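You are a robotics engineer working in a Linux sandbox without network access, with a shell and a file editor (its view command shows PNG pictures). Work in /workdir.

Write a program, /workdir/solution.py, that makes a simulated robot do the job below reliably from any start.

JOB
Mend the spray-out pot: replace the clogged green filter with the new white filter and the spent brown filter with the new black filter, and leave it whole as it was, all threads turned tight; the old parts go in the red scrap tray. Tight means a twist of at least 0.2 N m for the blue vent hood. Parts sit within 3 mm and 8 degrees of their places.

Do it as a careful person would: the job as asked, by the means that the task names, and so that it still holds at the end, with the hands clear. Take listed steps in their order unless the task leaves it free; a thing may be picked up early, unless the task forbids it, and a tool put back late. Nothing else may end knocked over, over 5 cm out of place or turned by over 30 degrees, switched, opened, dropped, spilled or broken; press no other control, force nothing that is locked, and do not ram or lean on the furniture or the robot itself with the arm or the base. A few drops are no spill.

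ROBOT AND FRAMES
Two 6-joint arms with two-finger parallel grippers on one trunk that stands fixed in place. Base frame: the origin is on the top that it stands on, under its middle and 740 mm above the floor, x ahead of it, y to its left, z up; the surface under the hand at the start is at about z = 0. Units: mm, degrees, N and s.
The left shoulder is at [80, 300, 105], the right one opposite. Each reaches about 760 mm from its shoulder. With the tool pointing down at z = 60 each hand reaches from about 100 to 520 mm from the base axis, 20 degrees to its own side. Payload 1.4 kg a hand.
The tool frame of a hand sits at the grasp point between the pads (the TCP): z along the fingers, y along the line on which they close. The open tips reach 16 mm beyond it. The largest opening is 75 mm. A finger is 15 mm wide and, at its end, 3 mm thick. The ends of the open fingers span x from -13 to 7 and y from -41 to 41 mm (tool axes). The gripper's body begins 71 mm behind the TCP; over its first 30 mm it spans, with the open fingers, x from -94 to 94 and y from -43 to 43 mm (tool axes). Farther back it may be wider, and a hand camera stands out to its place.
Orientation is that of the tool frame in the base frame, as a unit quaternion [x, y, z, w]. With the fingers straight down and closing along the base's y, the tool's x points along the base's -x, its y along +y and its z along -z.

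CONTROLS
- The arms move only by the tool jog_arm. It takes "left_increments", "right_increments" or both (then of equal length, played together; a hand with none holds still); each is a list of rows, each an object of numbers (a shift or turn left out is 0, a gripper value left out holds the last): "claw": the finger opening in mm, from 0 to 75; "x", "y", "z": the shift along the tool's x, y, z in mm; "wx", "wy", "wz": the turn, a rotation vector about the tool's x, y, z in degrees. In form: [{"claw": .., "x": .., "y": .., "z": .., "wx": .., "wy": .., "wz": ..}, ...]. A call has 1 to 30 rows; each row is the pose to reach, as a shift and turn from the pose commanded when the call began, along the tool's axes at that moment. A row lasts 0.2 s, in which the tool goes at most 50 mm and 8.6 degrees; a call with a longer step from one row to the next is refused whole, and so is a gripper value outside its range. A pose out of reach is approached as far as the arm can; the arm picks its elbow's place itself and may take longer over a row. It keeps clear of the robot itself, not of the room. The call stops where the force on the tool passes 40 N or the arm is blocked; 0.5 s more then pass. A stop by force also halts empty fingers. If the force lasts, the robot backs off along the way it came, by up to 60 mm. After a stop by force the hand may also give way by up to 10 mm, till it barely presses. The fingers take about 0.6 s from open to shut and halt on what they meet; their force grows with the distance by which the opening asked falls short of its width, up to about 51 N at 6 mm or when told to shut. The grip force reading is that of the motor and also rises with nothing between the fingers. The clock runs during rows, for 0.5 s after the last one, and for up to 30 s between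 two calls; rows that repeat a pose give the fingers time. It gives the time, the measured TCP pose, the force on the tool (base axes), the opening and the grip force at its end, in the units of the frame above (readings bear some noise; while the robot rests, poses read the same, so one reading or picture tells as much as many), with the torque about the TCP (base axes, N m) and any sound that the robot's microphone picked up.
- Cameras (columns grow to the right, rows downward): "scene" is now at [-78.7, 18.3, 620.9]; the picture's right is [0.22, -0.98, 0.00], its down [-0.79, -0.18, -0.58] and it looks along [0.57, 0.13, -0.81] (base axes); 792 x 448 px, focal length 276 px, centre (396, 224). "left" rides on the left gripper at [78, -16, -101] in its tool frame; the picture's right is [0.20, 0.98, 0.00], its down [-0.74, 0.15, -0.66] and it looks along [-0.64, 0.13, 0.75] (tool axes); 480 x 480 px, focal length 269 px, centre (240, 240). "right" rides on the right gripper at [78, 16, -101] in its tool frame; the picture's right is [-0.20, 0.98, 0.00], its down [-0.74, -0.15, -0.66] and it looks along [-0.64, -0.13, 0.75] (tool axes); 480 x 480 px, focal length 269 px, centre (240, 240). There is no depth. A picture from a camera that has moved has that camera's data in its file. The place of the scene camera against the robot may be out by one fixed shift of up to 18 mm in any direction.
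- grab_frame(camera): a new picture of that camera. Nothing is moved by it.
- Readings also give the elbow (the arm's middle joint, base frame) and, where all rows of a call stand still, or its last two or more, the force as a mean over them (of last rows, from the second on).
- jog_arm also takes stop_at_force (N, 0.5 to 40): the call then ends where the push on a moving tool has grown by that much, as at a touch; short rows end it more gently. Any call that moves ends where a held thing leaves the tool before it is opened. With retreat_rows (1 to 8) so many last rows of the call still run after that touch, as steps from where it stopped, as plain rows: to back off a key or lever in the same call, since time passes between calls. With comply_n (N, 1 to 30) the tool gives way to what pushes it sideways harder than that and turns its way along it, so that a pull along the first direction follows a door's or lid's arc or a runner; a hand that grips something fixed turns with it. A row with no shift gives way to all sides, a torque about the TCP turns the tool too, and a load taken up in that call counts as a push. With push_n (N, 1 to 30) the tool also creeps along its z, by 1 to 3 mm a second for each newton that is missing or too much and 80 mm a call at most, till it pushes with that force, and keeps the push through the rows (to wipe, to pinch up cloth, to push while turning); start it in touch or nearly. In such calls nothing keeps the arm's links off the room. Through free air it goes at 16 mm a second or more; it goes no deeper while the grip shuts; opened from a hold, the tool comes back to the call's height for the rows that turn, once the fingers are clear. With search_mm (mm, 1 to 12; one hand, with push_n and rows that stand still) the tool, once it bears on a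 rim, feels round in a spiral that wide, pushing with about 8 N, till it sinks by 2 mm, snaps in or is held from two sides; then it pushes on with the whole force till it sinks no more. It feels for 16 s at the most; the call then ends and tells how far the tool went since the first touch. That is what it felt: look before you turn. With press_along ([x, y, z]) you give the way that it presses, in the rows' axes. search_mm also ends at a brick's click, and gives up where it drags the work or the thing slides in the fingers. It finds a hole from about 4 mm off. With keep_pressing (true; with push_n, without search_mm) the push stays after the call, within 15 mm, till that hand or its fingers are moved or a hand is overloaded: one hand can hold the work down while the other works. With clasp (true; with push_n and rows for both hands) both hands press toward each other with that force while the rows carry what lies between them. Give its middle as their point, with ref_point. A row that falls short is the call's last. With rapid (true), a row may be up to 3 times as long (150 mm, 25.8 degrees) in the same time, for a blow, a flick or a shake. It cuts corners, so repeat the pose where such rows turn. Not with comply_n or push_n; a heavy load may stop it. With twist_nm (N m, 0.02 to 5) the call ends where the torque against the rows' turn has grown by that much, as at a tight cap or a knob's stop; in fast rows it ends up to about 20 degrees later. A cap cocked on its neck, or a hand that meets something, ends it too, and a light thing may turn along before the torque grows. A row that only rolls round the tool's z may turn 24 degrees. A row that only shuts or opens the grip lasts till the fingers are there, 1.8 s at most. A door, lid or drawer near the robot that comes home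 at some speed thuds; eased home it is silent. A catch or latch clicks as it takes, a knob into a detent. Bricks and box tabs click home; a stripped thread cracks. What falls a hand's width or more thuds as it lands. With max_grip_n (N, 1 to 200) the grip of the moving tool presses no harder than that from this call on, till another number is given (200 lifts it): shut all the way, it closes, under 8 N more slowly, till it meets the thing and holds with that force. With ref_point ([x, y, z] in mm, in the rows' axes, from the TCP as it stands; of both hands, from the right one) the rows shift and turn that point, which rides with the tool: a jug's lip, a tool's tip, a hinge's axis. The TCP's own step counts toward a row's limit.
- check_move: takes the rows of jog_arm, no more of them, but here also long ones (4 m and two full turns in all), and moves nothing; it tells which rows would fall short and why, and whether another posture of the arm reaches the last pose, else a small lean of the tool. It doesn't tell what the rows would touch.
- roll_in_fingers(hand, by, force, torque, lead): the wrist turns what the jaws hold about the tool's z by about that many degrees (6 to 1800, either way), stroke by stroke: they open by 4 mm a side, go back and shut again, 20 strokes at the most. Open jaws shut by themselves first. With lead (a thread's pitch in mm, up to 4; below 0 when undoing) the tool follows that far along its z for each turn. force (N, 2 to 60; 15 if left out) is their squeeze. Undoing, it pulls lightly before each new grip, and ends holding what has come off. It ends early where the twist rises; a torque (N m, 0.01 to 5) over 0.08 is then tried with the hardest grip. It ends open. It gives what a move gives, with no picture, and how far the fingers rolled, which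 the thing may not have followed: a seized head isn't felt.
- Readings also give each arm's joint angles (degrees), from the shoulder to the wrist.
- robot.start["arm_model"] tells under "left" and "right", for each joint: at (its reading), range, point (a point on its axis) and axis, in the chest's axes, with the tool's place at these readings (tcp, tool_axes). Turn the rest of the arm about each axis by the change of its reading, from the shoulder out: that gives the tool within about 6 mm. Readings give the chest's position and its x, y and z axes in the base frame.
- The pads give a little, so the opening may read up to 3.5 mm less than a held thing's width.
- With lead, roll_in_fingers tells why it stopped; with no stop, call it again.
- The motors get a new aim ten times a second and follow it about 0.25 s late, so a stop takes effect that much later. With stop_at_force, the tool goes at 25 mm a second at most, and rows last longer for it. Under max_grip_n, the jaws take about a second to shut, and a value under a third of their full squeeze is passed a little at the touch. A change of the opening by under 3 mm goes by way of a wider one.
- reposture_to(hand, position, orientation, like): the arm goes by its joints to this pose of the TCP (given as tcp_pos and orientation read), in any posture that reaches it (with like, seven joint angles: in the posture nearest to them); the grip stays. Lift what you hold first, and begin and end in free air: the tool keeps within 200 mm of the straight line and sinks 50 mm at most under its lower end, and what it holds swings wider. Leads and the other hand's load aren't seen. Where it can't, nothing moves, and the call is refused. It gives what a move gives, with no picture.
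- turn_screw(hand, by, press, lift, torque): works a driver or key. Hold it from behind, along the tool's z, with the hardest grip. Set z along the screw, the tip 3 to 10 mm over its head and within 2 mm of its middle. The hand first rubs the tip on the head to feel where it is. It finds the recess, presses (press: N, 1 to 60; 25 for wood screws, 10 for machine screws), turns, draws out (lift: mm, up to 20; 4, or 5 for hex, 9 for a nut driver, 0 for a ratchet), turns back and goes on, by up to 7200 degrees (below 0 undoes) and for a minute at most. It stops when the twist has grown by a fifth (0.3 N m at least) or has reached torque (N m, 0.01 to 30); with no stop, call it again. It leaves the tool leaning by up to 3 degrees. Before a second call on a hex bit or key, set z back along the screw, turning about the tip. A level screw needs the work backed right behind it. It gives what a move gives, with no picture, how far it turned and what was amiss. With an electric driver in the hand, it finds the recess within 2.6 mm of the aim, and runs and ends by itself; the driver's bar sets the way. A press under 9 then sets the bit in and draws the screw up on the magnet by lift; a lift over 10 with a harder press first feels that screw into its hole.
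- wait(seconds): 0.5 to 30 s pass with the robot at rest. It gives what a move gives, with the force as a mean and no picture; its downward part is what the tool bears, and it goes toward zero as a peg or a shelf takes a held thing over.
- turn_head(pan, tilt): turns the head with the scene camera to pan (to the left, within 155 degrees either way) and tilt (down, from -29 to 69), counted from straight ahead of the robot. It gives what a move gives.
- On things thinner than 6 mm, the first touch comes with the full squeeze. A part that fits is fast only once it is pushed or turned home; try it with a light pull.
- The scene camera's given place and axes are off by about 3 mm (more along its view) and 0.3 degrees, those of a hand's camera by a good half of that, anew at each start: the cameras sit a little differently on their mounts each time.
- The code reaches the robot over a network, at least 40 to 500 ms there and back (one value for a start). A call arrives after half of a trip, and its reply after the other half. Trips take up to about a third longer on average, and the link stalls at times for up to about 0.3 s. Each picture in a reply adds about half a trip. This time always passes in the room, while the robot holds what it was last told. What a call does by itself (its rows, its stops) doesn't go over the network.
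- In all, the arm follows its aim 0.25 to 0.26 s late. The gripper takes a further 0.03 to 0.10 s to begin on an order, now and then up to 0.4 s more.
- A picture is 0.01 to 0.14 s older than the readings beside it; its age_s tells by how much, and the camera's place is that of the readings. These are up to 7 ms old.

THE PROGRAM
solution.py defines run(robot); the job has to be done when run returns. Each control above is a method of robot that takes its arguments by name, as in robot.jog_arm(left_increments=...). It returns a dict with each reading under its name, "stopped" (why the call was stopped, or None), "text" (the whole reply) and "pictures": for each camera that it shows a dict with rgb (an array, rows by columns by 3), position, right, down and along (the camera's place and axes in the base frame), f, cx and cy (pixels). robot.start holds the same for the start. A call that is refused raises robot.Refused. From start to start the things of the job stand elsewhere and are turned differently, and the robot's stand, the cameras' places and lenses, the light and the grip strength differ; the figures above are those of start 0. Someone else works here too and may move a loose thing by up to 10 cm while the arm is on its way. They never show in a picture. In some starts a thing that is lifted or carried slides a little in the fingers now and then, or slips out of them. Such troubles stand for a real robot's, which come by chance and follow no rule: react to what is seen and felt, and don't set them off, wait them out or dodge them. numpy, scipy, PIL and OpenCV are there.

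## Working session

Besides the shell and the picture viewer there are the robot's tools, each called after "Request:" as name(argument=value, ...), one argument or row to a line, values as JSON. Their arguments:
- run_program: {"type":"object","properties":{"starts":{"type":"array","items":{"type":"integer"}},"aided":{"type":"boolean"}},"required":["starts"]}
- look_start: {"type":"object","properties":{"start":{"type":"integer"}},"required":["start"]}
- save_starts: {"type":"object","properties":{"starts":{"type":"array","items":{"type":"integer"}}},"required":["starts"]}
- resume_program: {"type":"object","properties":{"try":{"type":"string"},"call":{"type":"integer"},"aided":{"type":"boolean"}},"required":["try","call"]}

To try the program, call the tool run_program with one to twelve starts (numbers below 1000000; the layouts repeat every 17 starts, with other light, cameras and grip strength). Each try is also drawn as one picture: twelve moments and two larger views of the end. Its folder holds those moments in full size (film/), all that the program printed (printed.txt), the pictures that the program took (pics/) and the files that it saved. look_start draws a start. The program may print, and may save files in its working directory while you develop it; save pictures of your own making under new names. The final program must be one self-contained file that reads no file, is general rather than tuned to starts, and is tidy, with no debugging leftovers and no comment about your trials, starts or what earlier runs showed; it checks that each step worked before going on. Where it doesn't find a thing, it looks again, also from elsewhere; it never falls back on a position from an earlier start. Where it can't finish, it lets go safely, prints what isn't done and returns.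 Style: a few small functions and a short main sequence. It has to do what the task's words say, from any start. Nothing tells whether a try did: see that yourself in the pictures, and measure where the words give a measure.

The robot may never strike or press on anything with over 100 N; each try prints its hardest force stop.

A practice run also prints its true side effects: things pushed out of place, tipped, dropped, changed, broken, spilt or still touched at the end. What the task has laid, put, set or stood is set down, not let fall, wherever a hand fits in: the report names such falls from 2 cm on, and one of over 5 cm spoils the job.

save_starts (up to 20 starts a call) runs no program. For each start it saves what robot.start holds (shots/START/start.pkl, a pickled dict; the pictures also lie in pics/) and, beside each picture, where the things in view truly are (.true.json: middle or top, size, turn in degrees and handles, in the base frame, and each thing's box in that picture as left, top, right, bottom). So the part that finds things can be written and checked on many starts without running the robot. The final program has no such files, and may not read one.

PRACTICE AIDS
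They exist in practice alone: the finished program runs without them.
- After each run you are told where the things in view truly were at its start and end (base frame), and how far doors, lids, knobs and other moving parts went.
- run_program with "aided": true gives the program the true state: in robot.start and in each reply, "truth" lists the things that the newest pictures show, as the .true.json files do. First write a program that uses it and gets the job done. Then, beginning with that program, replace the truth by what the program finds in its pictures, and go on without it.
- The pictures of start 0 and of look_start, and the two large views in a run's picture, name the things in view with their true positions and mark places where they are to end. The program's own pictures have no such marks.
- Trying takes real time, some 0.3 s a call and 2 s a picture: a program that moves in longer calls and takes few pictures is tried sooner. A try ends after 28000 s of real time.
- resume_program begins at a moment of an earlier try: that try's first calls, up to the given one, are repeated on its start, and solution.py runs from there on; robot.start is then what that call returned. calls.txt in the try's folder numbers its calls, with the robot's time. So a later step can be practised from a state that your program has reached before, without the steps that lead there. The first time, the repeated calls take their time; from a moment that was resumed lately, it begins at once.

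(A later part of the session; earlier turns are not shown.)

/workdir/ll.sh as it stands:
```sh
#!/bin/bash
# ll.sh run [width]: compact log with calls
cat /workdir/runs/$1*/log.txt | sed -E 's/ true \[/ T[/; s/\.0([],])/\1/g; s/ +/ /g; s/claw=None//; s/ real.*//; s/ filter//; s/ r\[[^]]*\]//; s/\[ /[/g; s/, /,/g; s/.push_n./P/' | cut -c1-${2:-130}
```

```bash
cd /workdir; ./ll.sh 020_start104 170 | sed -n 1,48p
```

```text
== survey [] #0
 v2 #1 leaflet m=0.85 [391.9 73.9 2.6] t[-0. 0.1] h-10 
 v2 #1 hood m=0.77 [113.7 145.3 102.1] t[0.8 1. ] h-7 T[110,141,121] yaw -165.0 tilt 0
 v2 #1 pot m=0.66 [114. 145.1 111.6] t[0.2 0. ] h-169 T[146,151,71] yaw -165.0 tilt 0
 v2 #1 scrap tray m=-1.00 [175. -62.5 0. ] t[0. 0.] h-60 T[169,-66,11] yaw -58.0 tilt 0
 v2 #1 white m=0.73 [380.4 375.6 -0.3] t[0.6 0.5] h0 T[372,370,8] yaw 135.0 tilt 0 tones [18. 3. -0.] rim -1
 v2 #1 black m=0.52 [266.8 299.4 6.4] t[-3.4 6.3] h-0 T[259,294,17] yaw 165.0 tilt 0 tones [-111. 3. 5.] rim -55
 #2 t15 l n10  p[270.1 302.8 210. ] e[0.1 2.8 -0. ] F[1.4,-1,2.3] T[0.02,0.04,0.04] g75.0 
 #3 t18 r n10  p[273.4 -301.2 212.2] e[3.4 -1.2 2.2] F[0.8,0,1] T[-0.04,-0.04,0] g75.0 
 v3 #4 leaflet m=0.95 [391.9 73.9 2.6] t[-0.1 0.1] h-10 
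 v3 #4 hood m=0.78 [112.6 145.2 103.9] t[1.4 1.4] h-6 T[110,141,121] yaw -165.0 tilt 0
 v3 #4 pot m=0.63 [113. 144.9 114.1] t[0.5 0.1] h-171 T[146,151,71] yaw -165.0 tilt 0
 v3 #4 scrap tray m=-1.00 [175. -62.5 0. ] t[0. 0.] h-60 T[169,-66,11] yaw -58.0 tilt 0
 v3 #4 white m=0.74 [382.9 377.1 -3.3] t[0.1 0.2] h0 T[372,370,8] yaw 135.0 tilt 0 tones [24. 3. 0.] rim -0
 v3 #4 black m=0.52 [269.9 301.7 3.6] t[2.2 -1.9] h-0 T[259,294,17] yaw 165.0 tilt 0 tones [-79. 0. 6.] rim -24
== take_off_hood [] #4
== unscrew [] #4
 #6 t25 l n12 claw=75 p[114.1 146. 206.1] e[1.7 -1.9 -0.4] F[0.8,0.6,2.9] T[0.02,0,0.06] g75.0 
 approach left lean 24 heading -71 rel 0 to [112.6 145.2 103.9]
 v4 #7 NO hood m=0.24 None T[110,141,121] yaw -165.0 tilt 0
 v4 #7 NO pot m=0.24 None T[146,151,71] yaw -165.0 tilt 0
 v5 #8 NO hood m=0.25 None T[110,141,121] yaw -165.0 tilt 0
 v5 #8 NO pot m=0.25 None T[146,151,71] yaw -165.0 tilt 0
 v6 #9 hood m=0.66 [113.2 143.9 105.7] t[0.3 -0.2] h-8 T[110,141,121] yaw -165.0 tilt 0
 v6 #9 pot m=0.61 [113.3 143.9 112.1] t[-0.4 -0.8] h-161 T[146,151,71] yaw -165.0 tilt 0
 #11 t30 l n1 claw=75 p[111.1 147.1 208. ] e[-0.7 -0.3 -0.2] F[1,-0.4,-0.6] T[-0.04,0,-0.07] g75.0 
 approach left lean 24 heading -71 rel 0 to [113.2 143.9 105.7]
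 v7 #12 NO hood m=0.22 None T[110,141,121] yaw -165.0 tilt 0
 v7 #12 NO pot m=0.22 None T[146,151,71] yaw -165.0 tilt 0
 v8 #13 NO hood m=0.26 None T[110,141,121] yaw -165.0 tilt 0
 v8 #13 NO pot m=0.26 None T[146,151,71] yaw -165.0 tilt 0
 v9 #14 hood m=0.68 [112.8 143.6 107.7] t[0.4 -0.9] h-7 T[110,141,121] yaw -165.0 tilt 0
 v9 #14 pot m=0.58 [112.8 143.5 112.6] t[-0.4 -1.2] h-160 T[146,151,71] yaw -165.0 tilt 0
 #16 t35 l n1 claw=75 p[109.4 148.4 209.9] e[-1.5 1.3 -0.3] F[1.9,-0.6,-0.2] T[0.04,-0.01,-0.06] g75.0 
 approach left lean 24 heading -71 rel 0 to [112.8 143.6 107.7]
 v10 #17 NO hood m=0.24 None T[110,141,121] yaw -165.0 tilt 0
 v10 #17 NO pot m=0.24 None T[146,151,71] yaw -165.0 tilt 0
 v11 #18 NO hood m=0.24 None T[110,141,121] yaw -165.0 tilt 0
 v11 #18 NO pot m=0.24 None T[146,151,71] yaw -165.0 tilt 0
 v12 #19 hood m=0.70 [112.2 143.4 109.4] t[0.4 -1.3] h-8 T[110,141,121] yaw -165.0 tilt 0
 v12 #19 pot m=0.53 [112.1 143.4 114.5] t[0.1 -1.2] h-163 T[146,151,71] yaw -165.0 tilt 0
 #21 t41 l n1 claw=75 p[110.5 145.6 212.5] e[0.4 -1.2 0.6] F[0.9,1.9,-2] T[-0.06,0.01,-0.01] g75.0 
 approach left lean 24 heading -72 rel 0 to [112.2 143.4 109.4]
 v13 #22 NO hood m=0.27 None T[110,141,121] yaw -165.0 tilt 0
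 v13 #22 NO pot m=0.27 None T[146,151,71] yaw -165.0 tilt 0
 v14 #23 NO hood m=0.27 None T[110,141,121] yaw -165.0 tilt 0
 v14 #23 NO pot m=0.27 None T[146,151,71] yaw -165.0 tilt 0
 v15 #24 hood m=0.68 [112. 143.1 110.1] t[0.2 -1.3] h-9 T[110,141,121] yaw -165.0 tilt 0
```

```bash
cd /workdir; ./ll.sh 020_start2018 170 | grep -B14 -A6 "still on its"; echo ...; ./ll.sh 020_start2018 150 | awk '/pick_up \[.green/{c++} c>=1' | head -36
```

```text
 #80 t173 r n2 claw=75 p[221.7 -104.2 142.2] e[0.6 0.7 -5.1] F[-1.7,-1.7,-2.1] T[0.02,0.03,-0.04] g74.8 
 #81 t178 r n16  p[219.7 -100. 146.9] e[0.2 -0.1 0.5] F[-0.1,-1.5,-3] T[0.05,0.01,0.08] g74.8 
 #82 t178 r n1  p[219.3 -100.9 146. ] e[-0.3 -1. -0.3] F[-1.3,-1.1,-0.2] T[-0.03,0.06,0.05] g74.8 
 v19 #83 hood m=0.60 [222.4 -98.5 105.7] t[0.9 -0.7] h0 T[225,-98,127] yaw 25.0 tilt 0
 #84 t181 r n2 claw=0 {'max_grip_n': 45} p[219.8 -100.6 146.1] e[0.5 0.3 0.1] F[0.8,1.8,2.1] T[-0.07,0.07,-0.05] g56.7 
 #85 t183 r n8  p[219.6 -102.7 146.1] e[-0.3 -0.3 0.2] F[-1.1,0.3,-0.3] T[-0.01,0.01,-0.03] g56.7 
 v20 #86 hood m=0.77 [221.1 -99.9 105.4] t[0.9 0.5] h-0 T[225,-99,127] yaw 70.0 tilt 0
 v20 #86 pot m=0.48 [221.1 -99.9 106.5] t[0.7 0.2] h-60 T[204,-68,71] yaw -55.0 tilt 0
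 held hood at [0. 0. -0.] lean 20.0 side -0.0
 #87 t186 r n5  p[221.2 -103.2 170.6] e[1.5 -0.4 -0.5] F[-2.6,-0.7,-3.2] T[0.05,-0.04,-0.04] g56.7 
 v21 #88 held hood m=0.70 [222.5 -100.6 130.3] t[1. 0.6] h45 T[226,-99,152] yaw 70.0 tilt 1
 held hood at [0.2 0.2 -0.6] lean 20.0 side -0.9
 v21 #88 NO pot m=0.33 None T[204,-68,71] yaw -55.0 tilt 0
 #89 t190 r n16  {P: 4} p[220.5 -103.8 145.8] e[-0.7 -0.6 -24.7] F[-0.6,2.3,7] T[-0.41,-0.27,-0.09] g56.7 
!!! the hood is still on its thread
== free_hands [] #89
 #90 t191 r n2 claw=75 p[220.3 -103.5 147.7] e[-0.2 0.3 -2.1] F[-0.9,-0.9,-1.3] T[0.01,0,-0.05] g74.8 
 #91 t194 r n7  p[221.2 -102.8 201.1] e[0.9 0.7 -0.6] F[-1.9,-1.9,-2.6] T[0.03,0.01,0] g74.8 
== take_off_hood [] #91
== unscrew [] #91
 #93 t195 r n1 claw=75 p[219.2 -102.9 208.5] e[-0.3 -0. 0.5] F[-1.8,-1.9,-3.4] T[-0.01,-0.06,-0.02] g74.8 
...
== pick_up ['green'] #209
 #211 t424 r n7 claw=64 p[217.5 -103.2 189.2] e[-2.8 1.2 1.9] F[-0.2,-1,-3.4] T[0.07,0,0.09] g63.7 
 approach right lean 20 heading 51 rel 0 to [222.1 -101.9 105.6]
 v49 #212 NO pot m=0.39 None T[204,-68,71] yaw -55.0 tilt 0
 v50 #213 pot m=0.42 [224.9 -102.4 104.3] t[-1.2 -1.5] h31 T[204,-68,71] yaw -55.0 tilt 0
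 #215 t452 r n1 claw=64 p[222.4 -104.5 186.9] e[-0. -0.2 0.9] F[-0.6,-2.3,-2] T[0.02,0.01,0.05] g63.7 
 approach right lean 20 heading 50 rel 0 to [224.9 -102.4 104.3]
 v51 #216 pot m=0.42 [224.3 -102.1 105.1] t[-1.4 -1.4] h35 T[204,-68,71] yaw -55.0 tilt 0
 slack right [0. 0.5 0.5 1.5 1.6 -0.5] pot [222.9 -100.7 105.3] t[-1.1 -1.1] h35
 #218 t456 r n4  p[219.5 -102.2 144.4] e[-0.6 0.1 -0.6] F[-1.3,-2.7,-2.3] T[0.01,0,0.03] g63.7 
 v52 #219 NO pot m=0.35 None T[204,-68,71] yaw -55.0 tilt 0
!!! the pot is not where it was
== free_hands [] #219
 #220 t458 r n2 claw=75 p[219.9 -102.1 144. ] e[0.4 0.1 -0.4] F[-0.2,0,-0.8] T[-0.01,-0.04,-0.02] g74.8 
 #221 t460 r n6  p[220.7 -102. 186.2] e[0.8 0.1 -0.8] F[-1.4,-1.7,-2.9] T[0.08,-0.02,-0.01] g74.8 
== bring ['green','scrap tray'] #221
== pick_up ['green'] #221
 #223 t462 r n3 claw=64 p[222.4 -103. 187.2] e[1.2 0.1 0.2] F[-1.8,-0.4,0.8] T[-0.02,-0.04,-0.06] g64.0 
 approach right lean 20 heading 66 rel 15 to [222.9 -100.7 105.3]
 v53 #224 pot m=0.42 [223.5 -101.1 104.2] t[-0.9 -1.7] h40 T[204,-68,71] yaw -55.0 tilt 0
 slack right [-0. 0.5 0.4 1.7 1.3 -0.3] pot [222. -100.6 104.5] t[-0.7 -1.3] h40
 #226 t466 r n4  p[218. -105.3 143. ] e[-1.8 -2.5 -1.3] F[-2.9,-2,-3.5] T[0.03,-0.05,-0.05] g64.0 
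 v54 #227 NO pot m=0.35 None T[204,-68,71] yaw -55.0 tilt 0
!!! the pot is not where it was
== free_hands [] #227
 #228 t468 r n2 claw=75 p[217.5 -104.9 143. ] e[-0.5 0.4 -0. ] F[-0.3,0.2,-0.6] T[0,-0.03,0.01] g75.1 
 #229 t470 r n6  p[218.8 -103.9 185.2] e[1.3 1. -1.1] F[-1.2,-1.5,-3.7] T[0.09,-0.05,-0.01] g75.1 
== bring ['green','scrap tray'] #229
== pick_up ['green'] #229
 #231 t471 r n1 claw=64 p[219.5 -104.1 186.4] e[-0.5 -0.2 0.3] F[0.8,2.8,3.1] T[-0.05,0.01,-0.11] g65.9 
 approach right lean 24 heading 66 rel 15 to [222. -100.6 104.5]
 v55 #232 pot m=0.43 [221.6 -100.6 105.3] t[-0.8 -0.8] h56 T[204,-68,71] yaw -55.0 tilt 0
 slack right [0. 0.6 0.3 1.6 1.2 -0.1] pot [221.3 -99.9 105.4] t[-0.7 -0.7] h56
 #234 t475 r n4  p[218.6 -103.8 145.8] e[-0.7 -0.9 0.9] F[1.4,1.7,2.5] T[-0.09,0.05,-0.03] g64.3 
 v56 #235 NO pot m=0.34 None T[204,-68,71] yaw -55.0 tilt 0
!!! the pot is not where it was
```

```bash
cd /workdir; ./ll.sh 020_start100 190 | grep -B14 -A22 " STOP.*force"| cut -c1-190; python t_tw.py 020 | sed -E 's/(\[[-0-9.]+\] ){8,}(\[[^]]*\] \[[^]]*\] )/... \2/g'
```

```text
 #139 t315 r n8  p[227.8 -261. 85.2] e[0.1 0. 0.4] F[-0.4,-1.3,-2.9] T[-0.01,-0.04,-0.02] g55.1 
 v34 #140 green m=0.65 [231.6 -263.6 2.6] t[-0.4 0.1] h-19 T[228,-254,12] yaw 176.0 tilt 0 tones [-97. -5. -86.] rim -65
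 v34 #140 scrap tray m=-1.00 [245. -297.5 0. ] t[0. 0.] h-68 T[243,-289,11] yaw -65.0 tilt 0
== bring ['white','pot'] #140
== pick_up ['white'] #140
 #141 t320 r n5  p[269.2 -300.8 210.1] e[-0.9 -0.8 0.1] F[-1.4,0.5,-2.8] T[-0.03,0,-0.05] g55.1 
 #143 t324 l n11 claw=64 p[218. 112.5 81.8] e[-1.8 2.7 -0.4] F[-2,1.2,-1.7] T[0.01,-0.03,0.04] g64.1 
 approach left lean 28 heading -65 rel -15 to [221.9 105.6 1. ]
 v35 #144 white m=0.66 [163.7 54.2 6.5] t[-2.5 -2.5] h0 T[166,64,8] yaw 68.0 tilt 0 tones [50. -1. 5.] rim 26
 #146 t328 l n3 claw=64 p[162.7 55.9 87.4] e[1.1 -2. -0.6] F[-0.7,2.8,-2.6] T[-0.05,-0.01,-0.01] g64.1 
 approach left lean 20 heading -67 rel 0 to [163.7 54.2 6.5]
 v36 #147 white m=0.64 [162.9 48.1 6.8] t[-0.9 -0.4] h-0 T[166,64,8] yaw 68.0 tilt 0 tones [-65. 10. -8.] rim -81
 #149 t331 l n4  p[187.3 58.5 71.2] e[25.8 6.9 24.7] F[-0.5,0.8,4.7] T[-0.24,-0.39,0.12] g64.1 stopped in row 4 (left hand): the force on the tool passed its limit at 40 N (the readings are 
 TEXT stops so far: 1,the hardest at 40 N
 STOP stopped in row 4 (left hand): the force on the tool passed its limit at 40 N (the readings are from after the stop); the commanded pose is now the measured one stopped in row 4 (left h
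!!! the white is not where it was
== free_hands [] #149
 #150 t333 l n2 claw=75 p[182.4 59. 70.1] e[-4.9 0.5 -1.1] F[0.8,-1.5,2] T[-0.04,-0.12,0.01] g75.1 
 TEXT stops so far: 1,the hardest at 40 N
 #151 t334 l n3  p[180.9 59.8 87. ] e[-1.5 0.8 -1.5] F[-0.1,0.3,-1.4] T[0,0,-0.02] g75.1 
 TEXT stops so far: 1,the hardest at 40 N
== bring ['white','pot'] #151
== pick_up ['white'] #151
 #153 t337 l n2 claw=64 p[160.1 53.1 89.3] e[-1.2 1. 1.1] F[0.9,-2.3,0.5] T[0.01,-0.02,0.04] g64.1 
 TEXT stops so far: 1,the hardest at 40 N
 approach left lean 24 heading -68 rel 0 to [162.9 48.1 6.8]
 v37 #154 white m=0.60 [163.5 48.2 7.5] t[-0.7 -0.5] h-0 T[166,64,8] yaw 68.0 tilt 0 tones [-65. 10. -7.] rim -83
 #156 t340 l n4  p[161.5 53.2 46.7] e[-0.2 0.9 -0.2] F[-0.4,-0.1,1.9] T[0.07,0.04,0.02] g64.1 
 TEXT stops so far: 1,the hardest at 40 N
 v38 #157 white m=0.58 [162.1 50. 7.6] t[-0.9 -2.3] h0 T[166,64,8] yaw 68.0 tilt 0 tones [-76. 9. -6.] rim -99
 #158 t342 l n2  p[159.5 53.7 26.6] e[-0.3 -0.3 -0.4] F[-0.6,3.1,0.1] T[0,-0.01,0.05] g64.1 
 TEXT stops so far: 1,the hardest at 40 N
 v39 #159 white m=0.54 [161.9 48.9 6.7] t[-4.3 -0.3] h-0 T[166,64,8] yaw 68.0 tilt 0 tones [-81. 8. -4.] rim -137
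 #160 t346 l n2 claw=0 {'max_grip_n': 15} p[160. 52.7 26.1] e[0.5 -1. -0.5] F[0.2,0.5,0.5] T[0.02,0.02,0] g44.4 
 TEXT stops so far: 1,the hardest at 40 N
 held white at [-0. 0. -0.] lean 24.0 side -0.0
 #161 t348 l n8  p[160.1 51.4 89.4] e[0.1 -1.3 0.5] F[1.6,0.2,-2.2] T[-0.05,-0.03,-0.01] g44.4 
020_start100 pot [-109, -108, -123, -125] ! 
     87 176 265 355 443 533 621 708 [0.27] [0.39] [0.42] [0.46] [0.7] 722 !
020_start101 pot [-68, -67, -68] ! ! 
     89 178 267 355 445 534 623 711 [0.23] [0.39] [0.33] [0.64] 721 !
020_start102 pot [-112] 
     90 179 268 357 447 536 626 715 [0.14] [0.19] [0.3] [0.34] [0.36] [0.39] [0.72] 735 !
020_start104 pot [-165] ! ! ! ! ! ! !
020_start105 pot [-117, -113, -114] 
     88 179 267 356 445 535 624 711 [0.31] [0.3] [0.36] [0.79] 721 !
020_start107 pot [-86, -88] 
     88 176 266 354 443 532 621 710 ... [0.33] [0.71] 741 !
020_start109 pot [-87] 
     89 177 267 356 446 534 623 710 [0.27] [0.31] [0.37] [0.56] 721 !
020_start113 pot [-143] ! 
     89 179 267 357 445 535 625 713(r23) [0.25] [0.35] [0.53] 721 !
020_start115 pot [-37] ! 
     87 177 265 354 444 532 622 709 [0.29] [0.38] [0.37] [0.59] 720 !
020_start2018 pot [-55] ! ! ! ! ! ! ! !
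020_start50003 pot [-80, -81] 
     89 175 265 353 442 530 620 707 [0.29] [0.38] [0.36] [0.38] [0.66] 721 !
020_start777013 pot [-143] ! ! 
     89 180 269 357 446 535 624 712(r23) [0.36] [0.41] [0.53] 721 !
```

```bash
cd /workdir && ls && ls src && wc -l src/*.py && cat build.sh && cat src/a_*.py src/b_*.py
```

```text
__pycache__
an1.py
build.sh
dev.py
devtail.py
dv.py
ed.py
exp1.py
exp2.py
exp3.py
exp4.py
exp5.py
geo.py
geo2.py
geo3.py
kin.py
lg.py
ll.sh
lo.sh
o1.txt
o2.txt
ovs.py
pics
runs
shots
show.py
solution.py
src
src_old
src_prev
start0
t_black.py
t_chk.py
t_chk2.py
t_col.py
t_dark.py
t_dark2.py
t_dark3.py
t_leaf.py
t_leaf2.py
t_off.py
t_plan.py
t_potchain.py
t_potfit.py
t_potsearch.py
t_scene.py
t_scene2.py
t_spot.py
t_tmp.py
t_tray.py
t_tw.py
t_white.py
t_white2.py
tile.py
v1.py
vis0.py
a_geometry.py
b_shapes.py
c_vision.py
d_things.py
e_arms.py
f_plan.py
g_bench.py
h_steps.py
   95 src/a_geometry.py
   87 src/b_shapes.py
  145 src/c_vision.py
  222 src/d_things.py
  175 src/e_arms.py
   76 src/f_plan.py
  120 src/g_bench.py
  252 src/h_steps.py
 1172 total
#!/bin/bash
# build.sh [final | extra dev file]
cd /workdir
cat src/[a-h]_*.py > solution.py
if [ "$1" != final ]; then cat devtail.py $1 >> solution.py; fi
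python -m pyflakes solution.py 2>/dev/null | head; python -c "import ast;ast.parse(open('solution.py').read())"
"""Mend the spray-out pot: hood off, old filters to the scrap tray, new ones on, hood tight.

The head camera finds things roughly. Every grip and fit is then aimed with the hand's own camera,
by matching the outline of the thing to the picture, because the arms' readings are millimetres
and degrees off. The hands lean outward, as the wrist cannot point straight down at the height of
the hood, and so the hood is turned in strokes of the whole hand about the hood's axis.

Poses are 4 x 4 matrices; units are mm, degrees, N and N m.
"""
from functools import cached_property
from itertools import islice, product

import cv2
import numpy as np
from numpy.linalg import inv, norm
from scipy import ndimage
from scipy.optimize import least_squares
from scipy.spatial.distance import cdist
from scipy.spatial.transform import Rotation


class Trouble(Exception):
    """A step did not work."""


# ---------------------------------------------------------------- geometry

AHEAD, LEFT, UP = np.eye(3)


def frame(at=(0, 0, 0), turn=(0, 0, 0)):
    """The pose at a point, turned by a rotation vector. Takes arrays of both as well."""
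    at, turn = np.broadcast_arrays(at, turn)
    pose = np.zeros(at.shape[:-1] + (4, 4))
    axes = Rotation.from_rotvec(np.radians(turn).reshape(-1, 3)).as_matrix()
    pose[..., :3, :3], pose[..., :3, 3], pose[..., 3, 3] = axes.reshape(at.shape + (3,)), at, 1
    return pose


def spin(angle, axis=UP):
    return frame(turn=np.multiply.outer(angle, axis))


def rise(height):
    return frame(np.multiply.outer(height, UP))


def turn_of(pose):
    return Rotation.from_matrix(pose[..., :3, :3]).as_rotvec(degrees=True)


def apply(pose, points):
    return np.asarray(points, float) @ pose[:3, :3].T + pose[:3, 3]


def upright(at, axis=UP):
    """The pose at a point with z along an axis, reached by the least tilt."""
    return frame(at, angle_between(axis, UP) * unit(np.cross(UP, axis)))


def unspun(pose):
    return upright(pose[:3, 3], pose[:3, 2])


def between(start, end, count=100):
    """Poses on the straight way from one pose to another."""
    share, change = np.linspace(0, 1, count)[:, None], inv(start) @ end
    return start @ frame(share * change[:3, 3], share * turn_of(change))


def apart(a, b):
    return norm(a[:3, 3] - b[:3, 3])


def unit(v):
    return v / (norm(v, axis=-1, keepdims=True) + 1e-9)


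def heading_of(v):
    return np.degrees(np.arctan2(v[..., 1], v[..., 0]))


def angle_between(a, b):
    return np.degrees(np.arccos(np.clip(unit(a) @ unit(b), -1, 1)))


def circle(count):
    angles = np.linspace(0, 2 * np.pi, count, endpoint=False)
    return np.c_[np.cos(angles), np.sin(angles), np.zeros(count)]


def grid(xs, ys):
    return np.stack(np.meshgrid(xs, ys, 0.0, indexing='ij'), axis=-1)[:, :, 0]


# ---------------------------------------------------------------- shapes

ANY, DARK, BRIGHT, LIGHT_LINE, DARK_LINE = range(5)  # how an edge looks; DARK: darker inside


class Shape:
    """The edges that a thing shows. They run anticlockwise as seen, with the thing on their left.

    drums (x, radius, bottom, top) are solid and hide edges; rings (x, y, radius, z, look) are level
    circles; sides (x, radius, bottom, top, look) are a drum's contours; lines are (start, end, look).
    """

    def __init__(self, drums=(), rings=(), sides=(), lines=()):
        self.drums, self.rings, self.sides, self.lines = drums, rings, sides, lines

    def topped(self, other, z):
        """This shape with another one set on it at a height."""
        return Shape([*self.drums, *(np.array(other.drums) + [0, 0, z, z])],
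                     [*self.rings, *((x, y, radius, level + z, look) for x, y, radius, level, look in other.rings)],
                     [*self.sides, *((x, radius, low + z, high + z, look) for x, radius, low, high, look in other.sides)])

    def edges(self, eye):
        """Points, directions and looks of the edges that are visible from eye."""
        runs, lines = [], list(self.lines)
        for x, y, radius, z, look in self.rings:
            out = circle(int(np.clip(3 * radius, 10, 72)))
            runs.append(([x, y, z] + radius * out, out[:, [1, 0, 2]] * [-1, 1, 0], [look] * len(out)))
        for (x, radius, bottom, top, look), way in product(self.sides, (1, -1)):
            to_eye = eye[:2] - [x, 0]
            angle = np.arctan2(to_eye[1], to_eye[0]) + way * np.arccos(min(radius / norm(to_eye), 1))
            ends = [(x + radius * np.cos(angle), radius * np.sin(angle), z) for z in (bottom, top)]
            lines.append((*ends[::way], look))
        for start, end, look in lines:
            span = np.subtract(end, start)
            count = int(np.clip(norm(span) / 3, 2, 16))
            along = (np.arange(count)[:, None] + 0.5) / count
            runs.append((start + along * span, np.tile(unit(span), (count, 1)), [look] * count))
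        points, directions, looks = (np.concatenate(column) for column in zip(*runs))
        seen, ray = np.ones(len(points), bool), eye - points
        for x, radius, bottom, top in self.drums:
            enter, leave = np.sort(([bottom + 0.4, top - 0.4] - points[:, 2:]) / ray[:, 2:]).clip(0, 1).T
            off = points[:, :2] - [x, 0]
            nearest = np.clip(-(off * ray[:, :2]).sum(1) / (ray[:, :2] ** 2).sum(1), enter, leave)
            seen &= (leave <= enter) | (norm(off + nearest[:, None] * ray[:, :2], axis=1) > radius - 0.4)
        return points[seen], directions[seen], looks[seen]


def chain(corners, look):
    return [(a, b, look) for a, b in zip(corners, corners[1:])]


# The pot's origin is the foot of its post, on top of the threaded neck; x points away from the fork.
POST_FOOT, POST_HEIGHT, HOOD_SEAT, THREAD_LENGTH = 106, 33, -8, 6
POT_DRUMS = [(0, 8, 0, 31), (0, 24, -8, 0), (-17, 48, -24, -9), (-17, 43, -84, -24), (-17, 47, -96, -83),
             (-17, 66, -106, -96)]
POT_RINGS = [(-17, 0, 47.8, -10.7, ANY), (-17, 0, 47.9, -23.7, DARK), (-17, 0, 66.2, -96.4, ANY),
             (-17, 0, 66, -106, DARK), (-17, 0, 47, -96.3, DARK)]
POT_SIDES = [(-17, 48, -24, -10, ANY)]
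HOODED_POT = Shape(POT_DRUMS + [(0, 29, -8, 44)], POT_RINGS, POT_SIDES)
OPEN_POT = Shape(POT_DRUMS, POT_RINGS + [(0, 0, 8, z, DARK_LINE) for z in (7, 15, 23)], POT_SIDES + [(0, 8, 0, 30, ANY)])
BARE_POT = Shape(POT_DRUMS, OPEN_POT.rings + [(0, 0, 24, 0, ANY)], OPEN_POT.sides)

# A filter's and the hood's origin is the middle of its underside.
FILTER_DRUMS = [(0, 22.2, 0.5, 15.2)]
WHITE_FILTER = Shape(FILTER_DRUMS, [(0, 0, 22.3, 15.1, ANY), (0, 0, 8.8, 14.9, DARK), (0, 0, 22.4, 0, ANY)],
                     [(0, 22, 2, 14, ANY)])
DARK_FILTER = Shape(FILTER_DRUMS, [(0, 0, 21.5, 16, DARK), (0, 0, 22.5, 14.2, BRIGHT), (0, 0, 8.8, 14.9, ANY),
                                   (0, 0, 22.4, 1.3, DARK)], [(0, 21.3, 2, 14, ANY)])
HOOD = Shape([(0, 28.6, 0, 45.5)],
             [(0, 0, 28.7, 45.3, ANY), (0, 0, 29.3, 0.5, ANY)] + [(x, y, 3, 46, DARK) for x, y, _ in 17 * circle(8)],
             [(0, 29, 2, 44, ANY)])

# The leaflet's origin is the middle of its foot; it leans back toward x.
LEAFLET_TOP, LEAFLET_SIDE = np.array([151, 0, 263]), 213 * LEFT
LEAFLET = Shape(lines=chain([LEAFLET_SIDE, -LEAFLET_SIDE, LEAFLET_TOP - LEAFLET_SIDE, LEAFLET_TOP + LEAFLET_SIDE,
                             LEAFLET_SIDE], BRIGHT))

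# The contour of one finger in the tool frame, y counted outward from its pad.
FINGER = np.array([[-44.5, 0.7, -34.6], [-6.9, 0, 14.5], [5.6, 0, 15.2], [7.1, 2.1, 14.1], [7.7, 6.6, -13.4],
                   [-4.6, 31.7, -46.1]])


def finger_contours(gap):
    one = FINGER + gap / 2 * LEFT
    return one[::-1], one * [1, -1, 1]
```

```bash
cd /workdir && cat src/c_*.py src/d_*.py
```

```text
# ---------------------------------------------------------------- seeing

CELL = 2.5
PLAN = grid(np.arange(-60, 640, CELL), np.arange(-600, 600, CELL))  # the table from above
WORKSPACE = (PLAN[..., 0] > 20) & (norm(abs(PLAN) - [60, 300, 0], axis=-1) < 540)


class View:
    """A picture with its camera. free marks the pixels that the hand leaves clear, region the table to search."""
    region = WORKSPACE

    def __init__(self, picture, correction=np.eye(4)):
        axes = Rotation.from_matrix(np.array([picture['right'], picture['down'], picture['along']]).T)
        self.pose = correction @ frame(picture['position'], axes.as_rotvec(degrees=True))
        self.focal, self.centre = picture['f'], np.array([picture['cx'], picture['cy']]) - 0.5
        self.rgb = cv2.GaussianBlur(picture['rgb'].astype(np.float32), (0, 0), 0.6)
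        self.grey = self.rgb.mean(axis=2)
        self.free = np.pad(np.ones(np.subtract(self.grey.shape, 6), np.uint8), 3)

    def project(self, points):
        local = apply(inv(self.pose), points)
        return local[..., :2] / np.maximum(local[..., 2:], 1) * self.focal + self.centre

    def cover(self, points):
        hull = cv2.convexHull(self.project(points).reshape(-1, 2).round().astype(np.int32))
        cv2.fillConvexPoly(self.free, hull, 0)
        cv2.polylines(self.free, [hull], True, 0, 3)

    @staticmethod
    def sample(image, pixels):
        count = pixels.size // 2
        rows = np.resize(pixels.astype(np.float32), (count // 1024 + 1, 1024, 2))
        values = cv2.remap(image, rows, None, cv2.INTER_LINEAR).reshape(-1, *image.shape[2:])
        return values[:count].reshape(pixels.shape[:-1] + image.shape[2:])

    def at(self, image, points):
        return self.sample(image, self.project(points))

    @cached_property
    def tones(self):
        """Lightness, redness and blueness as logarithms, against the table's colour."""
        red, green, blue = np.moveaxis(np.log(self.rgb + 4), -1, 0)
        tones = np.dstack([np.log(self.grey + 4), red - green, blue - green])
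        table = self.at(tones, PLAN[WORKSPACE & (self.at(self.free, PLAN) > 0) & (PLAN[..., 0] < 450)])
        greyish = table[(table[:, 1] < 0.45) & (table[:, 0] > 3.7)]
        return tones - np.median(greyish if len(greyish) else tones.reshape(-1, 3), axis=0)

    def trace(self, shape, pose):
        """The shape's edges: points, their pixels, outward normals in the picture, looks."""
        points, directions, looks = shape.edges(apply(inv(pose), self.pose[:3, 3]))
        pixels = self.project(apply(pose, points))
        along = unit(self.project(apply(pose, points + directions)) - pixels)
        return points, pixels, along[:, ::-1] * [-1, 1], looks

    def contrast(self, pixels, normals, looks, reach):
        """Offsets along the normals, and how well the picture shows each edge at them."""
        offsets = np.arange(-reach - 2, reach + 2.1, 0.5)
        grey = self.sample(self.grey, pixels[..., None, :] + offsets[:, None] * normals[:, None])
        step = grey[..., 6:-2] - grey[..., 2:-6]
        inner, outer = grey[..., 4:-4] - grey[..., :-8], grey[..., 4:-4] - grey[..., 8:]
        found = np.choose(looks[:, None], [abs(step), step, -step, np.minimum(inner, outer),
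                                           -np.maximum(inner, outer)])
        return offsets[4:-4], found / (grey.mean(axis=-1, keepdims=True) + 10)

    def nearest_edges(self, pixels, normals, looks, reach):
        """How far along its normal each edge lies, and a weight for it."""
        offsets, found = self.contrast(pixels, normals, looks, reach + 0.5)
        peaks = np.where(found[:, 1:-1] >= np.maximum(found[:, :-2], found[:, 2:]), found[:, 1:-1], 0).clip(0)
        best = np.argmax(np.sqrt(peaks) * np.exp(-0.5 * (offsets[1:-1] / reach) ** 2), axis=1)
        rows = np.arange(len(best))
        a, b, c = (found[rows, best + k] for k in range(3))
        fraction = np.clip((c - a) / np.maximum(2 * b - a - c, 1e-6), -1, 1)
        return offsets[best + 1] + fraction / 4, np.clip((peaks[rows, best] - 0.03) / 0.15, 0, 1)


def fit(view, shape, start, spread, reaches=(5, 4, 3, 2, 1.5, 1.5)):
    """Draw a pose onto the picture's edges. spread: how far its shift and turn may plausibly be off.

    Returns the share of the outline that matches, and the pose.
    """
    change, stiffness = np.zeros(6), np.array(spread, float) ** -2
    for reach in reaches:
        trials = change + 0.1 * np.eye(7, 6, -1)
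        pose, *nearby = start @ frame(trials[:, :3], trials[:, 3:])
        traced = view.trace(shape, pose)
        shown = view.sample(view.free, traced[1]) > 0
        if shown.mean() < 0.15:
            return 0.0, start
        points, pixels, normals, looks = (column[shown] for column in traced)
        offsets, weights = view.nearest_edges(pixels, normals, looks, reach)
        slopes = 10 * ((view.project([apply(near, points) for near in nearby]) - pixels) * normals).sum(axis=2).T
        step = np.zeros(6)
        for _ in range(4):
            trust = 0.5 * weights / (1 + (4 * (offsets - slopes @ step) / reach) ** 2)
            step = np.linalg.solve(slopes.T @ (trust[:, None] * slopes) + np.diag(stiffness),
                                   slopes.T @ (trust * offsets) - stiffness * change)
        change += step
    match = weights @ np.exp(-((offsets - slopes @ step) / 0.7) ** 2) / max(shown.sum(), 0.3 * len(shown))
    return float(match), start @ frame(change[:3], change[3:])


def best_of(scored):
    return max(scored, key=lambda entry: entry[0], default=(0.0, None))


def search(view, shape, guesses, radius, spread):
    """Slide each guessed pose about within a radius, fit the likeliest, return the best match and pose."""
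    steps = CELL * np.arange(-(radius // CELL), radius // CELL + 1)
    shifts = grid(steps, steps).reshape(-1, 3)
    starts = []
    for guess in guesses:
        points, _, normals, looks = (column[::2] for column in view.trace(shape, guess))
        pixels = view.project(apply(guess, points) + shifts[:, None])
        shown = view.sample(view.free, pixels) > 0
        strength = np.clip(view.contrast(pixels, normals, looks, 1.5)[1].max(axis=-1) / 0.3, 0, 1)
        scores = (strength * shown).sum(axis=1) / np.maximum(shown.sum(axis=1), 0.5 * len(points))
        for _ in range(2):
            best = scores.argmax()
            starts.append((scores[best], frame(shifts[best]) @ guess))
            scores[norm(shifts - shifts[best], axis=1) < 6] = 0
    starts.sort(key=lambda entry: -entry[0])
    return best_of(fit(view, shape, pose, spread) for score, pose in starts[:6] if score > 0)


def patches(view, image, z, inside, outside, least, count, headings=(0,), size=40, region=None):
    """Poses at height z where the image is higher inside than outside (tests on x and y), best first."""
    shown = view.at(view.free, PLAN + z * UP).astype(np.float32)
    plan = view.at(image.astype(np.float32), PLAN + z * UP) * shown
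    steps = np.arange(-size, size + 1, CELL)

    def mean_over(test, heading):
        kernel = test(*apply(spin(-heading), grid(steps, steps)).T[:2]).T.astype(np.float32)
        return cv2.filter2D(plan, -1, kernel) / np.maximum(cv2.filter2D(shown, -1, kernel), kernel.sum() / 2)

    scores = np.array([mean_over(inside, heading) - mean_over(outside, heading) for heading in headings])
    best = scores.max(axis=0) * (region or view.region)
    peaks = np.argwhere((best == ndimage.maximum_filter(best, 13)) & (best > least))
    return [frame(PLAN[i, j] + z * UP, headings[scores[:, i, j].argmax()] * UP)
            for i, j in sorted(peaks, key=lambda cell: -best[tuple(cell)])[:count]]


def band(inner, outer):
    return lambda x, y: (np.hypot(x, y) >= inner) & (np.hypot(x, y) <= outer)


# ---------------------------------------------------------------- things

CLOSE, WIDE = 7.5, 30  # how far from its last place a thing is sought


def balls(centres, radius):
    """Rows of x, y, z and radius: the room that something takes up."""
    centres = np.reshape(centres, (-1, 3))
    return np.c_[centres, np.broadcast_to(radius, len(centres))]


class Thing:
    """Something on the table; pose is where it was last seen."""
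    pose = None

    def room(self, pose):
        return balls(apply(pose, self.bulk[:, :3]), self.bulk[:, 3])

    def has_colour(self, view, pose):
        return True

    def surest(self, view, matches):
        return best_of((match, pose) for match, pose in matches if match >= self.sure and self.has_colour(view, pose))

    def see(self, view, radius):
        """Look for it within a radius of its last place; unless that is a close one, then anywhere in the view."""
        match, pose = (0, None) if self.pose is None else self.near(view, self.pose, radius)
        if radius > CLOSE and not self.surest(view, [(match, pose)])[0]:
            match, pose = self.surest(view, self.anywhere(view))
        if match >= self.likely:
            self.pose = pose
        return match >= self.likely


class Leaflet(Thing):
    name, likely, sure = 'leaflet', 0.5, 0.6
    bulk = np.r_[balls(grid(np.linspace(0, 1, 11), np.linspace(-1, 1, 15)) @ [LEAFLET_TOP, LEAFLET_SIDE, UP], 22),
                 balls((10270, 0, 0), 10000)]  # and the wall behind it

    def near(self, view, pose, radius):
        return fit(view, LEAFLET, pose, (10, radius, 8, 0.3, 0.5, 3), (12, 8, 6, 4, 3, 2))

    def anywhere(self, view):
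        feet = patches(view, view.tones[..., 0].clip(-0.2, 0.5), 0, lambda x, y: (abs(x - 7) < 6) & (abs(y) < 213),
                       lambda x, y: (abs(x + 7) < 6) & (abs(y) < 213), 0.05, 5, range(-66, 67, 3), 220, True)
        return [self.near(view, foot @ frame(slide * LEFT), 30) for foot in feet for slide in (-50, -25, 0, 25, 50)]

    def table_in_front(self):
        x, y, _ = np.moveaxis(apply(inv(self.pose), PLAN), -1, 0)
        return WORKSPACE & ((x < -15) | (abs(y) > 230 + x))


class Filter(Thing):
    radius, height, grip_height, squeeze, opening = 22.5, 16, 7, 15, 64
    likely, sure, spread = 0.3, 0.43, (5, 5, 5, 8, 8, 1)
    variants = np.r_[[np.eye(4)], rise(8) @ frame(turn=18 * circle(6)) @ rise(-8)]
    bulk = balls(15 * circle(8) + 8 * UP, 9)

    def __init__(self, colour):
        self.colour, self.name = colour, colour + ' filter'
        self.shape = WHITE_FILTER if colour == 'white' else DARK_FILTER

    def tones_at(self, view, pose, radius=15.5):
        return np.median(view.at(view.tones, apply(pose, radius * circle(24) + 15.5 * UP)), axis=0)

    def has_colour(self, view, pose):
        """All filters have the same light rim, which tells black from white in shadow."""
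        light, red, blue = self.tones_at(view, pose)
        dark = light < self.tones_at(view, pose, 22)[0] - 0.2
        plain, stained = max(abs(red), abs(blue)) < 0.25, blue < -0.25 and dark
        return {'white': plain and not dark and light > -1, 'black': plain and dark and light < -0.4,
                'green': stained and red <= 0.2, 'brown': stained and red > 0.2}[self.colour]

    def near(self, view, pose, radius):
        return search(view, self.shape, pose @ self.variants, radius, self.spread)

    def anywhere(self, view):
        light, _, blue = np.moveaxis(view.tones, -1, 0)
        if self.colour == 'white':
            tops = patches(view, light, 19, band(11, 19), lambda x, y: band(0, 7)(x, y) | band(26, 28)(x, y), 0.1, 10)
        else:
            lack = light if self.colour == 'black' else blue
            tops = patches(view, -lack.clip(-1.2, 0), 19, band(11, 19), band(27, 36), 0.1, 20)
        return [self.near(view, top @ rise(-self.height), 5) for top in tops]


class Hood(Thing):
    name, shape = 'hood', HOOD
    radius, height, grip_height, squeeze, opening = 29, 46, 28, 45, 75
    likely, sure, spread = 0.4, 0.5, (5, 5, 5, 4, 4, 10)
    variants = spin(np.arange(-18, 19, 9))
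    bulk = balls([17 * circle(8) + z * UP for z in (12, 34)], 13)

    def near(self, view, pose, radius):
        return search(view, HOOD, pose @ self.variants, radius, self.spread)

    def anywhere(self, view):
        blue = (view.tones[..., 2] - view.tones[..., 1]).clip(0, 1)
        return [self.near(view, top @ rise(-self.height), 12) for z in (0, POST_FOOT + HOOD_SEAT)
                for top in patches(view, blue, z + self.height, band(0, 28), band(33, 40), 0.15, 3)]


class Pot(Thing):
    """parts lists what sits on it, from the bottom up."""
    name, likely, sure, spread = 'pot', 0.35, 0.42, (6, 6, 6, 3, 3, 10)
    bulk = np.r_[balls(36 * circle(12) + [-17, 0, -21], 13), balls(56 * circle(12) + [-17, 0, -100], 11),
                 balls([(-17, 0, -55)], 48), balls([(0, 0, 8), (0, 0, 24), (-44, 0, -3), (-50, 0, 1)], 9),
                 balls(np.linspace((-60, 0, 5), (-105, 0, 12), 6), 5), balls([(-112, 0, 24), (-120, 0, 32)], 14)]

    def __init__(self, filters, hood):
        self.parts, self.hood = [*filters, hood], hood

    @property
    def shape(self):
        shape = OPEN_POT if self.parts else BARE_POT
        for level, part in enumerate(self.parts):
            shape = shape.topped(part.shape, level * part.height)
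        return shape

    def seat(self, part):
        """Where a part comes to lie when it is put on."""
        below = self.parts.index(part) if part in self.parts else len(self.parts)
        return self.pose @ rise(HOOD_SEAT + THREAD_LENGTH if part is self.hood else part.height * below)

    def holds(self, part):
        return part in self.parts

    def see(self, view, radius):
        found = self.see_by_hood(view, radius) if self.holds(self.hood) else super().see(view, radius)
        for part in self.parts:
            if found and part is not self.hood:
                part.pose = self.seat(part)
        return found

    def see_by_hood(self, view, radius):
        """The hood tells the pot's place and the body its heading, which is kept if the body is out of sight."""
        if not self.hood.see(view, radius):
            return False
        centred = unspun(self.hood.pose) @ rise(-HOOD_SEAT - THREAD_LENGTH / 2)
        match, pose = best_of(fit(view, HOODED_POT, start, (0.3, 0.3, 3, 1, 1, 10))
                              for start in centred @ spin(np.arange(0, 360, 20)))
        if match >= self.sure:
            self.pose = pose
        elif self.pose is not None:
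            self.pose = centred @ spin(heading_of(self.pose[:, 0]))
        return self.pose is not None

    def has_caught(self, part, view):
        """Whether a close view shows that a part has fallen onto the post."""
        if self.holds(self.hood) or apart(view.pose, self.pose) > 300 or not self.see(view, WIDE):
            return False
        match, part.pose = part.near(view, self.seat(part), CLOSE)
        return match >= part.likely and part.has_colour(view, part.pose)

    def near(self, view, pose, radius):
        changes = product((-10, -5, 0, 5, 10), (-15, 0, 15)) if radius > CLOSE else [(0, 0)]
        guesses = [pose @ frame(height * UP, turn * UP) for height, turn in changes]
        return search(view, self.shape, guesses, radius, self.spread)

    def anywhere(self, view):
        lids = patches(view, -view.tones[..., 0].clip(-0.8, 0), 80, band(0, 45), band(70, 80), 0.3, 4, size=80)
        rough = [search(view, self.shape, lid @ spin(turn + np.array([-20, 0, 20])) @ frame((17, 0, 26)), 25, self.spread)
                 for lid in lids for turn in range(0, 360, 60)]
        return [self.near(view, pose, 15) for _, pose in sorted(rough, key=lambda entry: -entry[0])[:2] if pose is not None]


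class Tray(Thing):
    name, half = 'scrap tray', frame((36, 0, 4))  # the half that is filled next
    bulk = balls(np.concatenate([np.linspace(a, b, 14, endpoint=False) for a, b, _ in chain(
        [(82, 67, 14), (-82, 67, 14), (-82, -67, 14), (82, -67, 14), (82, 67, 14)], ANY)]), 8)

    def seat(self, part):
        return self.pose @ self.half

    def holds(self, part):
        return (abs(apply(inv(self.pose), part.pose[:3, 3])) < [70, 55, 25]).all()

    def keep_clear_of(self, part):
        self.half = frame((-np.copysign(36, (inv(self.pose) @ part.pose)[0, 3]), 0, 4))

    def see(self, view, radius):
        """Lay its outline over the red in the picture."""
        red = (view.tones[..., 1] > 0.45) * (view.free > 0) * np.float32(1)
        votes, steps = view.at(2 * red - view.free, PLAN + 18 * UP), np.arange(-110, 111, CELL)
        turns, scores = np.arange(-88, 89, 4), []
        before = frame() if self.pose is None else self.pose
        for turn in turns:
            outline = (abs(apply(spin(-turn - heading_of(before[:, 0])), grid(steps, steps))) < [84, 69, 1]).all(axis=-1)
            scores.append(cv2.filter2D(votes, -1, np.float32(outline / outline.sum())) * WORKSPACE)
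            if self.pose is not None:
                scores[-1] += 0.08 * np.cos(np.radians(turn)) ** 2 - norm(PLAN - before[:3, 3], axis=-1).clip(0, 100) / 2000
        best, i, j = np.unravel_index(np.argmax(scores), np.shape(scores))
        if scores[best][i, j] >= 0.35:
            self.pose = frame(PLAN[i, j], (turns[best] + heading_of(before[:, 0])) * UP)
        return scores[best][i, j] >= 0.35


class Spot(Thing):
    """A bare patch of table."""
    name = 'free spot'

    def __init__(self, pose):
        self.pose = pose

    def seat(self, part):
        return self.pose

    def holds(self, part):
        return part.pose[2, 3] < 30

    def see(self, view, radius):
        return True


def bare_patches(view):
    """Points between the arms where a view shows bare table, each with the bare radius round it."""
    light, red, blue = np.moveaxis(view.tones, -1, 0)
    bare = (ndimage.gaussian_gradient_magnitude(light, 1) < 0.035) & (light > -0.8) & (np.hypot(red, blue) < 0.2)
    clear = CELL * ndimage.distance_transform_edt(view.at(bare * view.free, PLAN) * view.region * (abs(PLAN[..., 1]) < 340))
    return [(point, radius) for point, radius in zip(PLAN[::8, ::8].reshape(-1, 3), clear[::8, ::8].flat) if radius > 25]
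```

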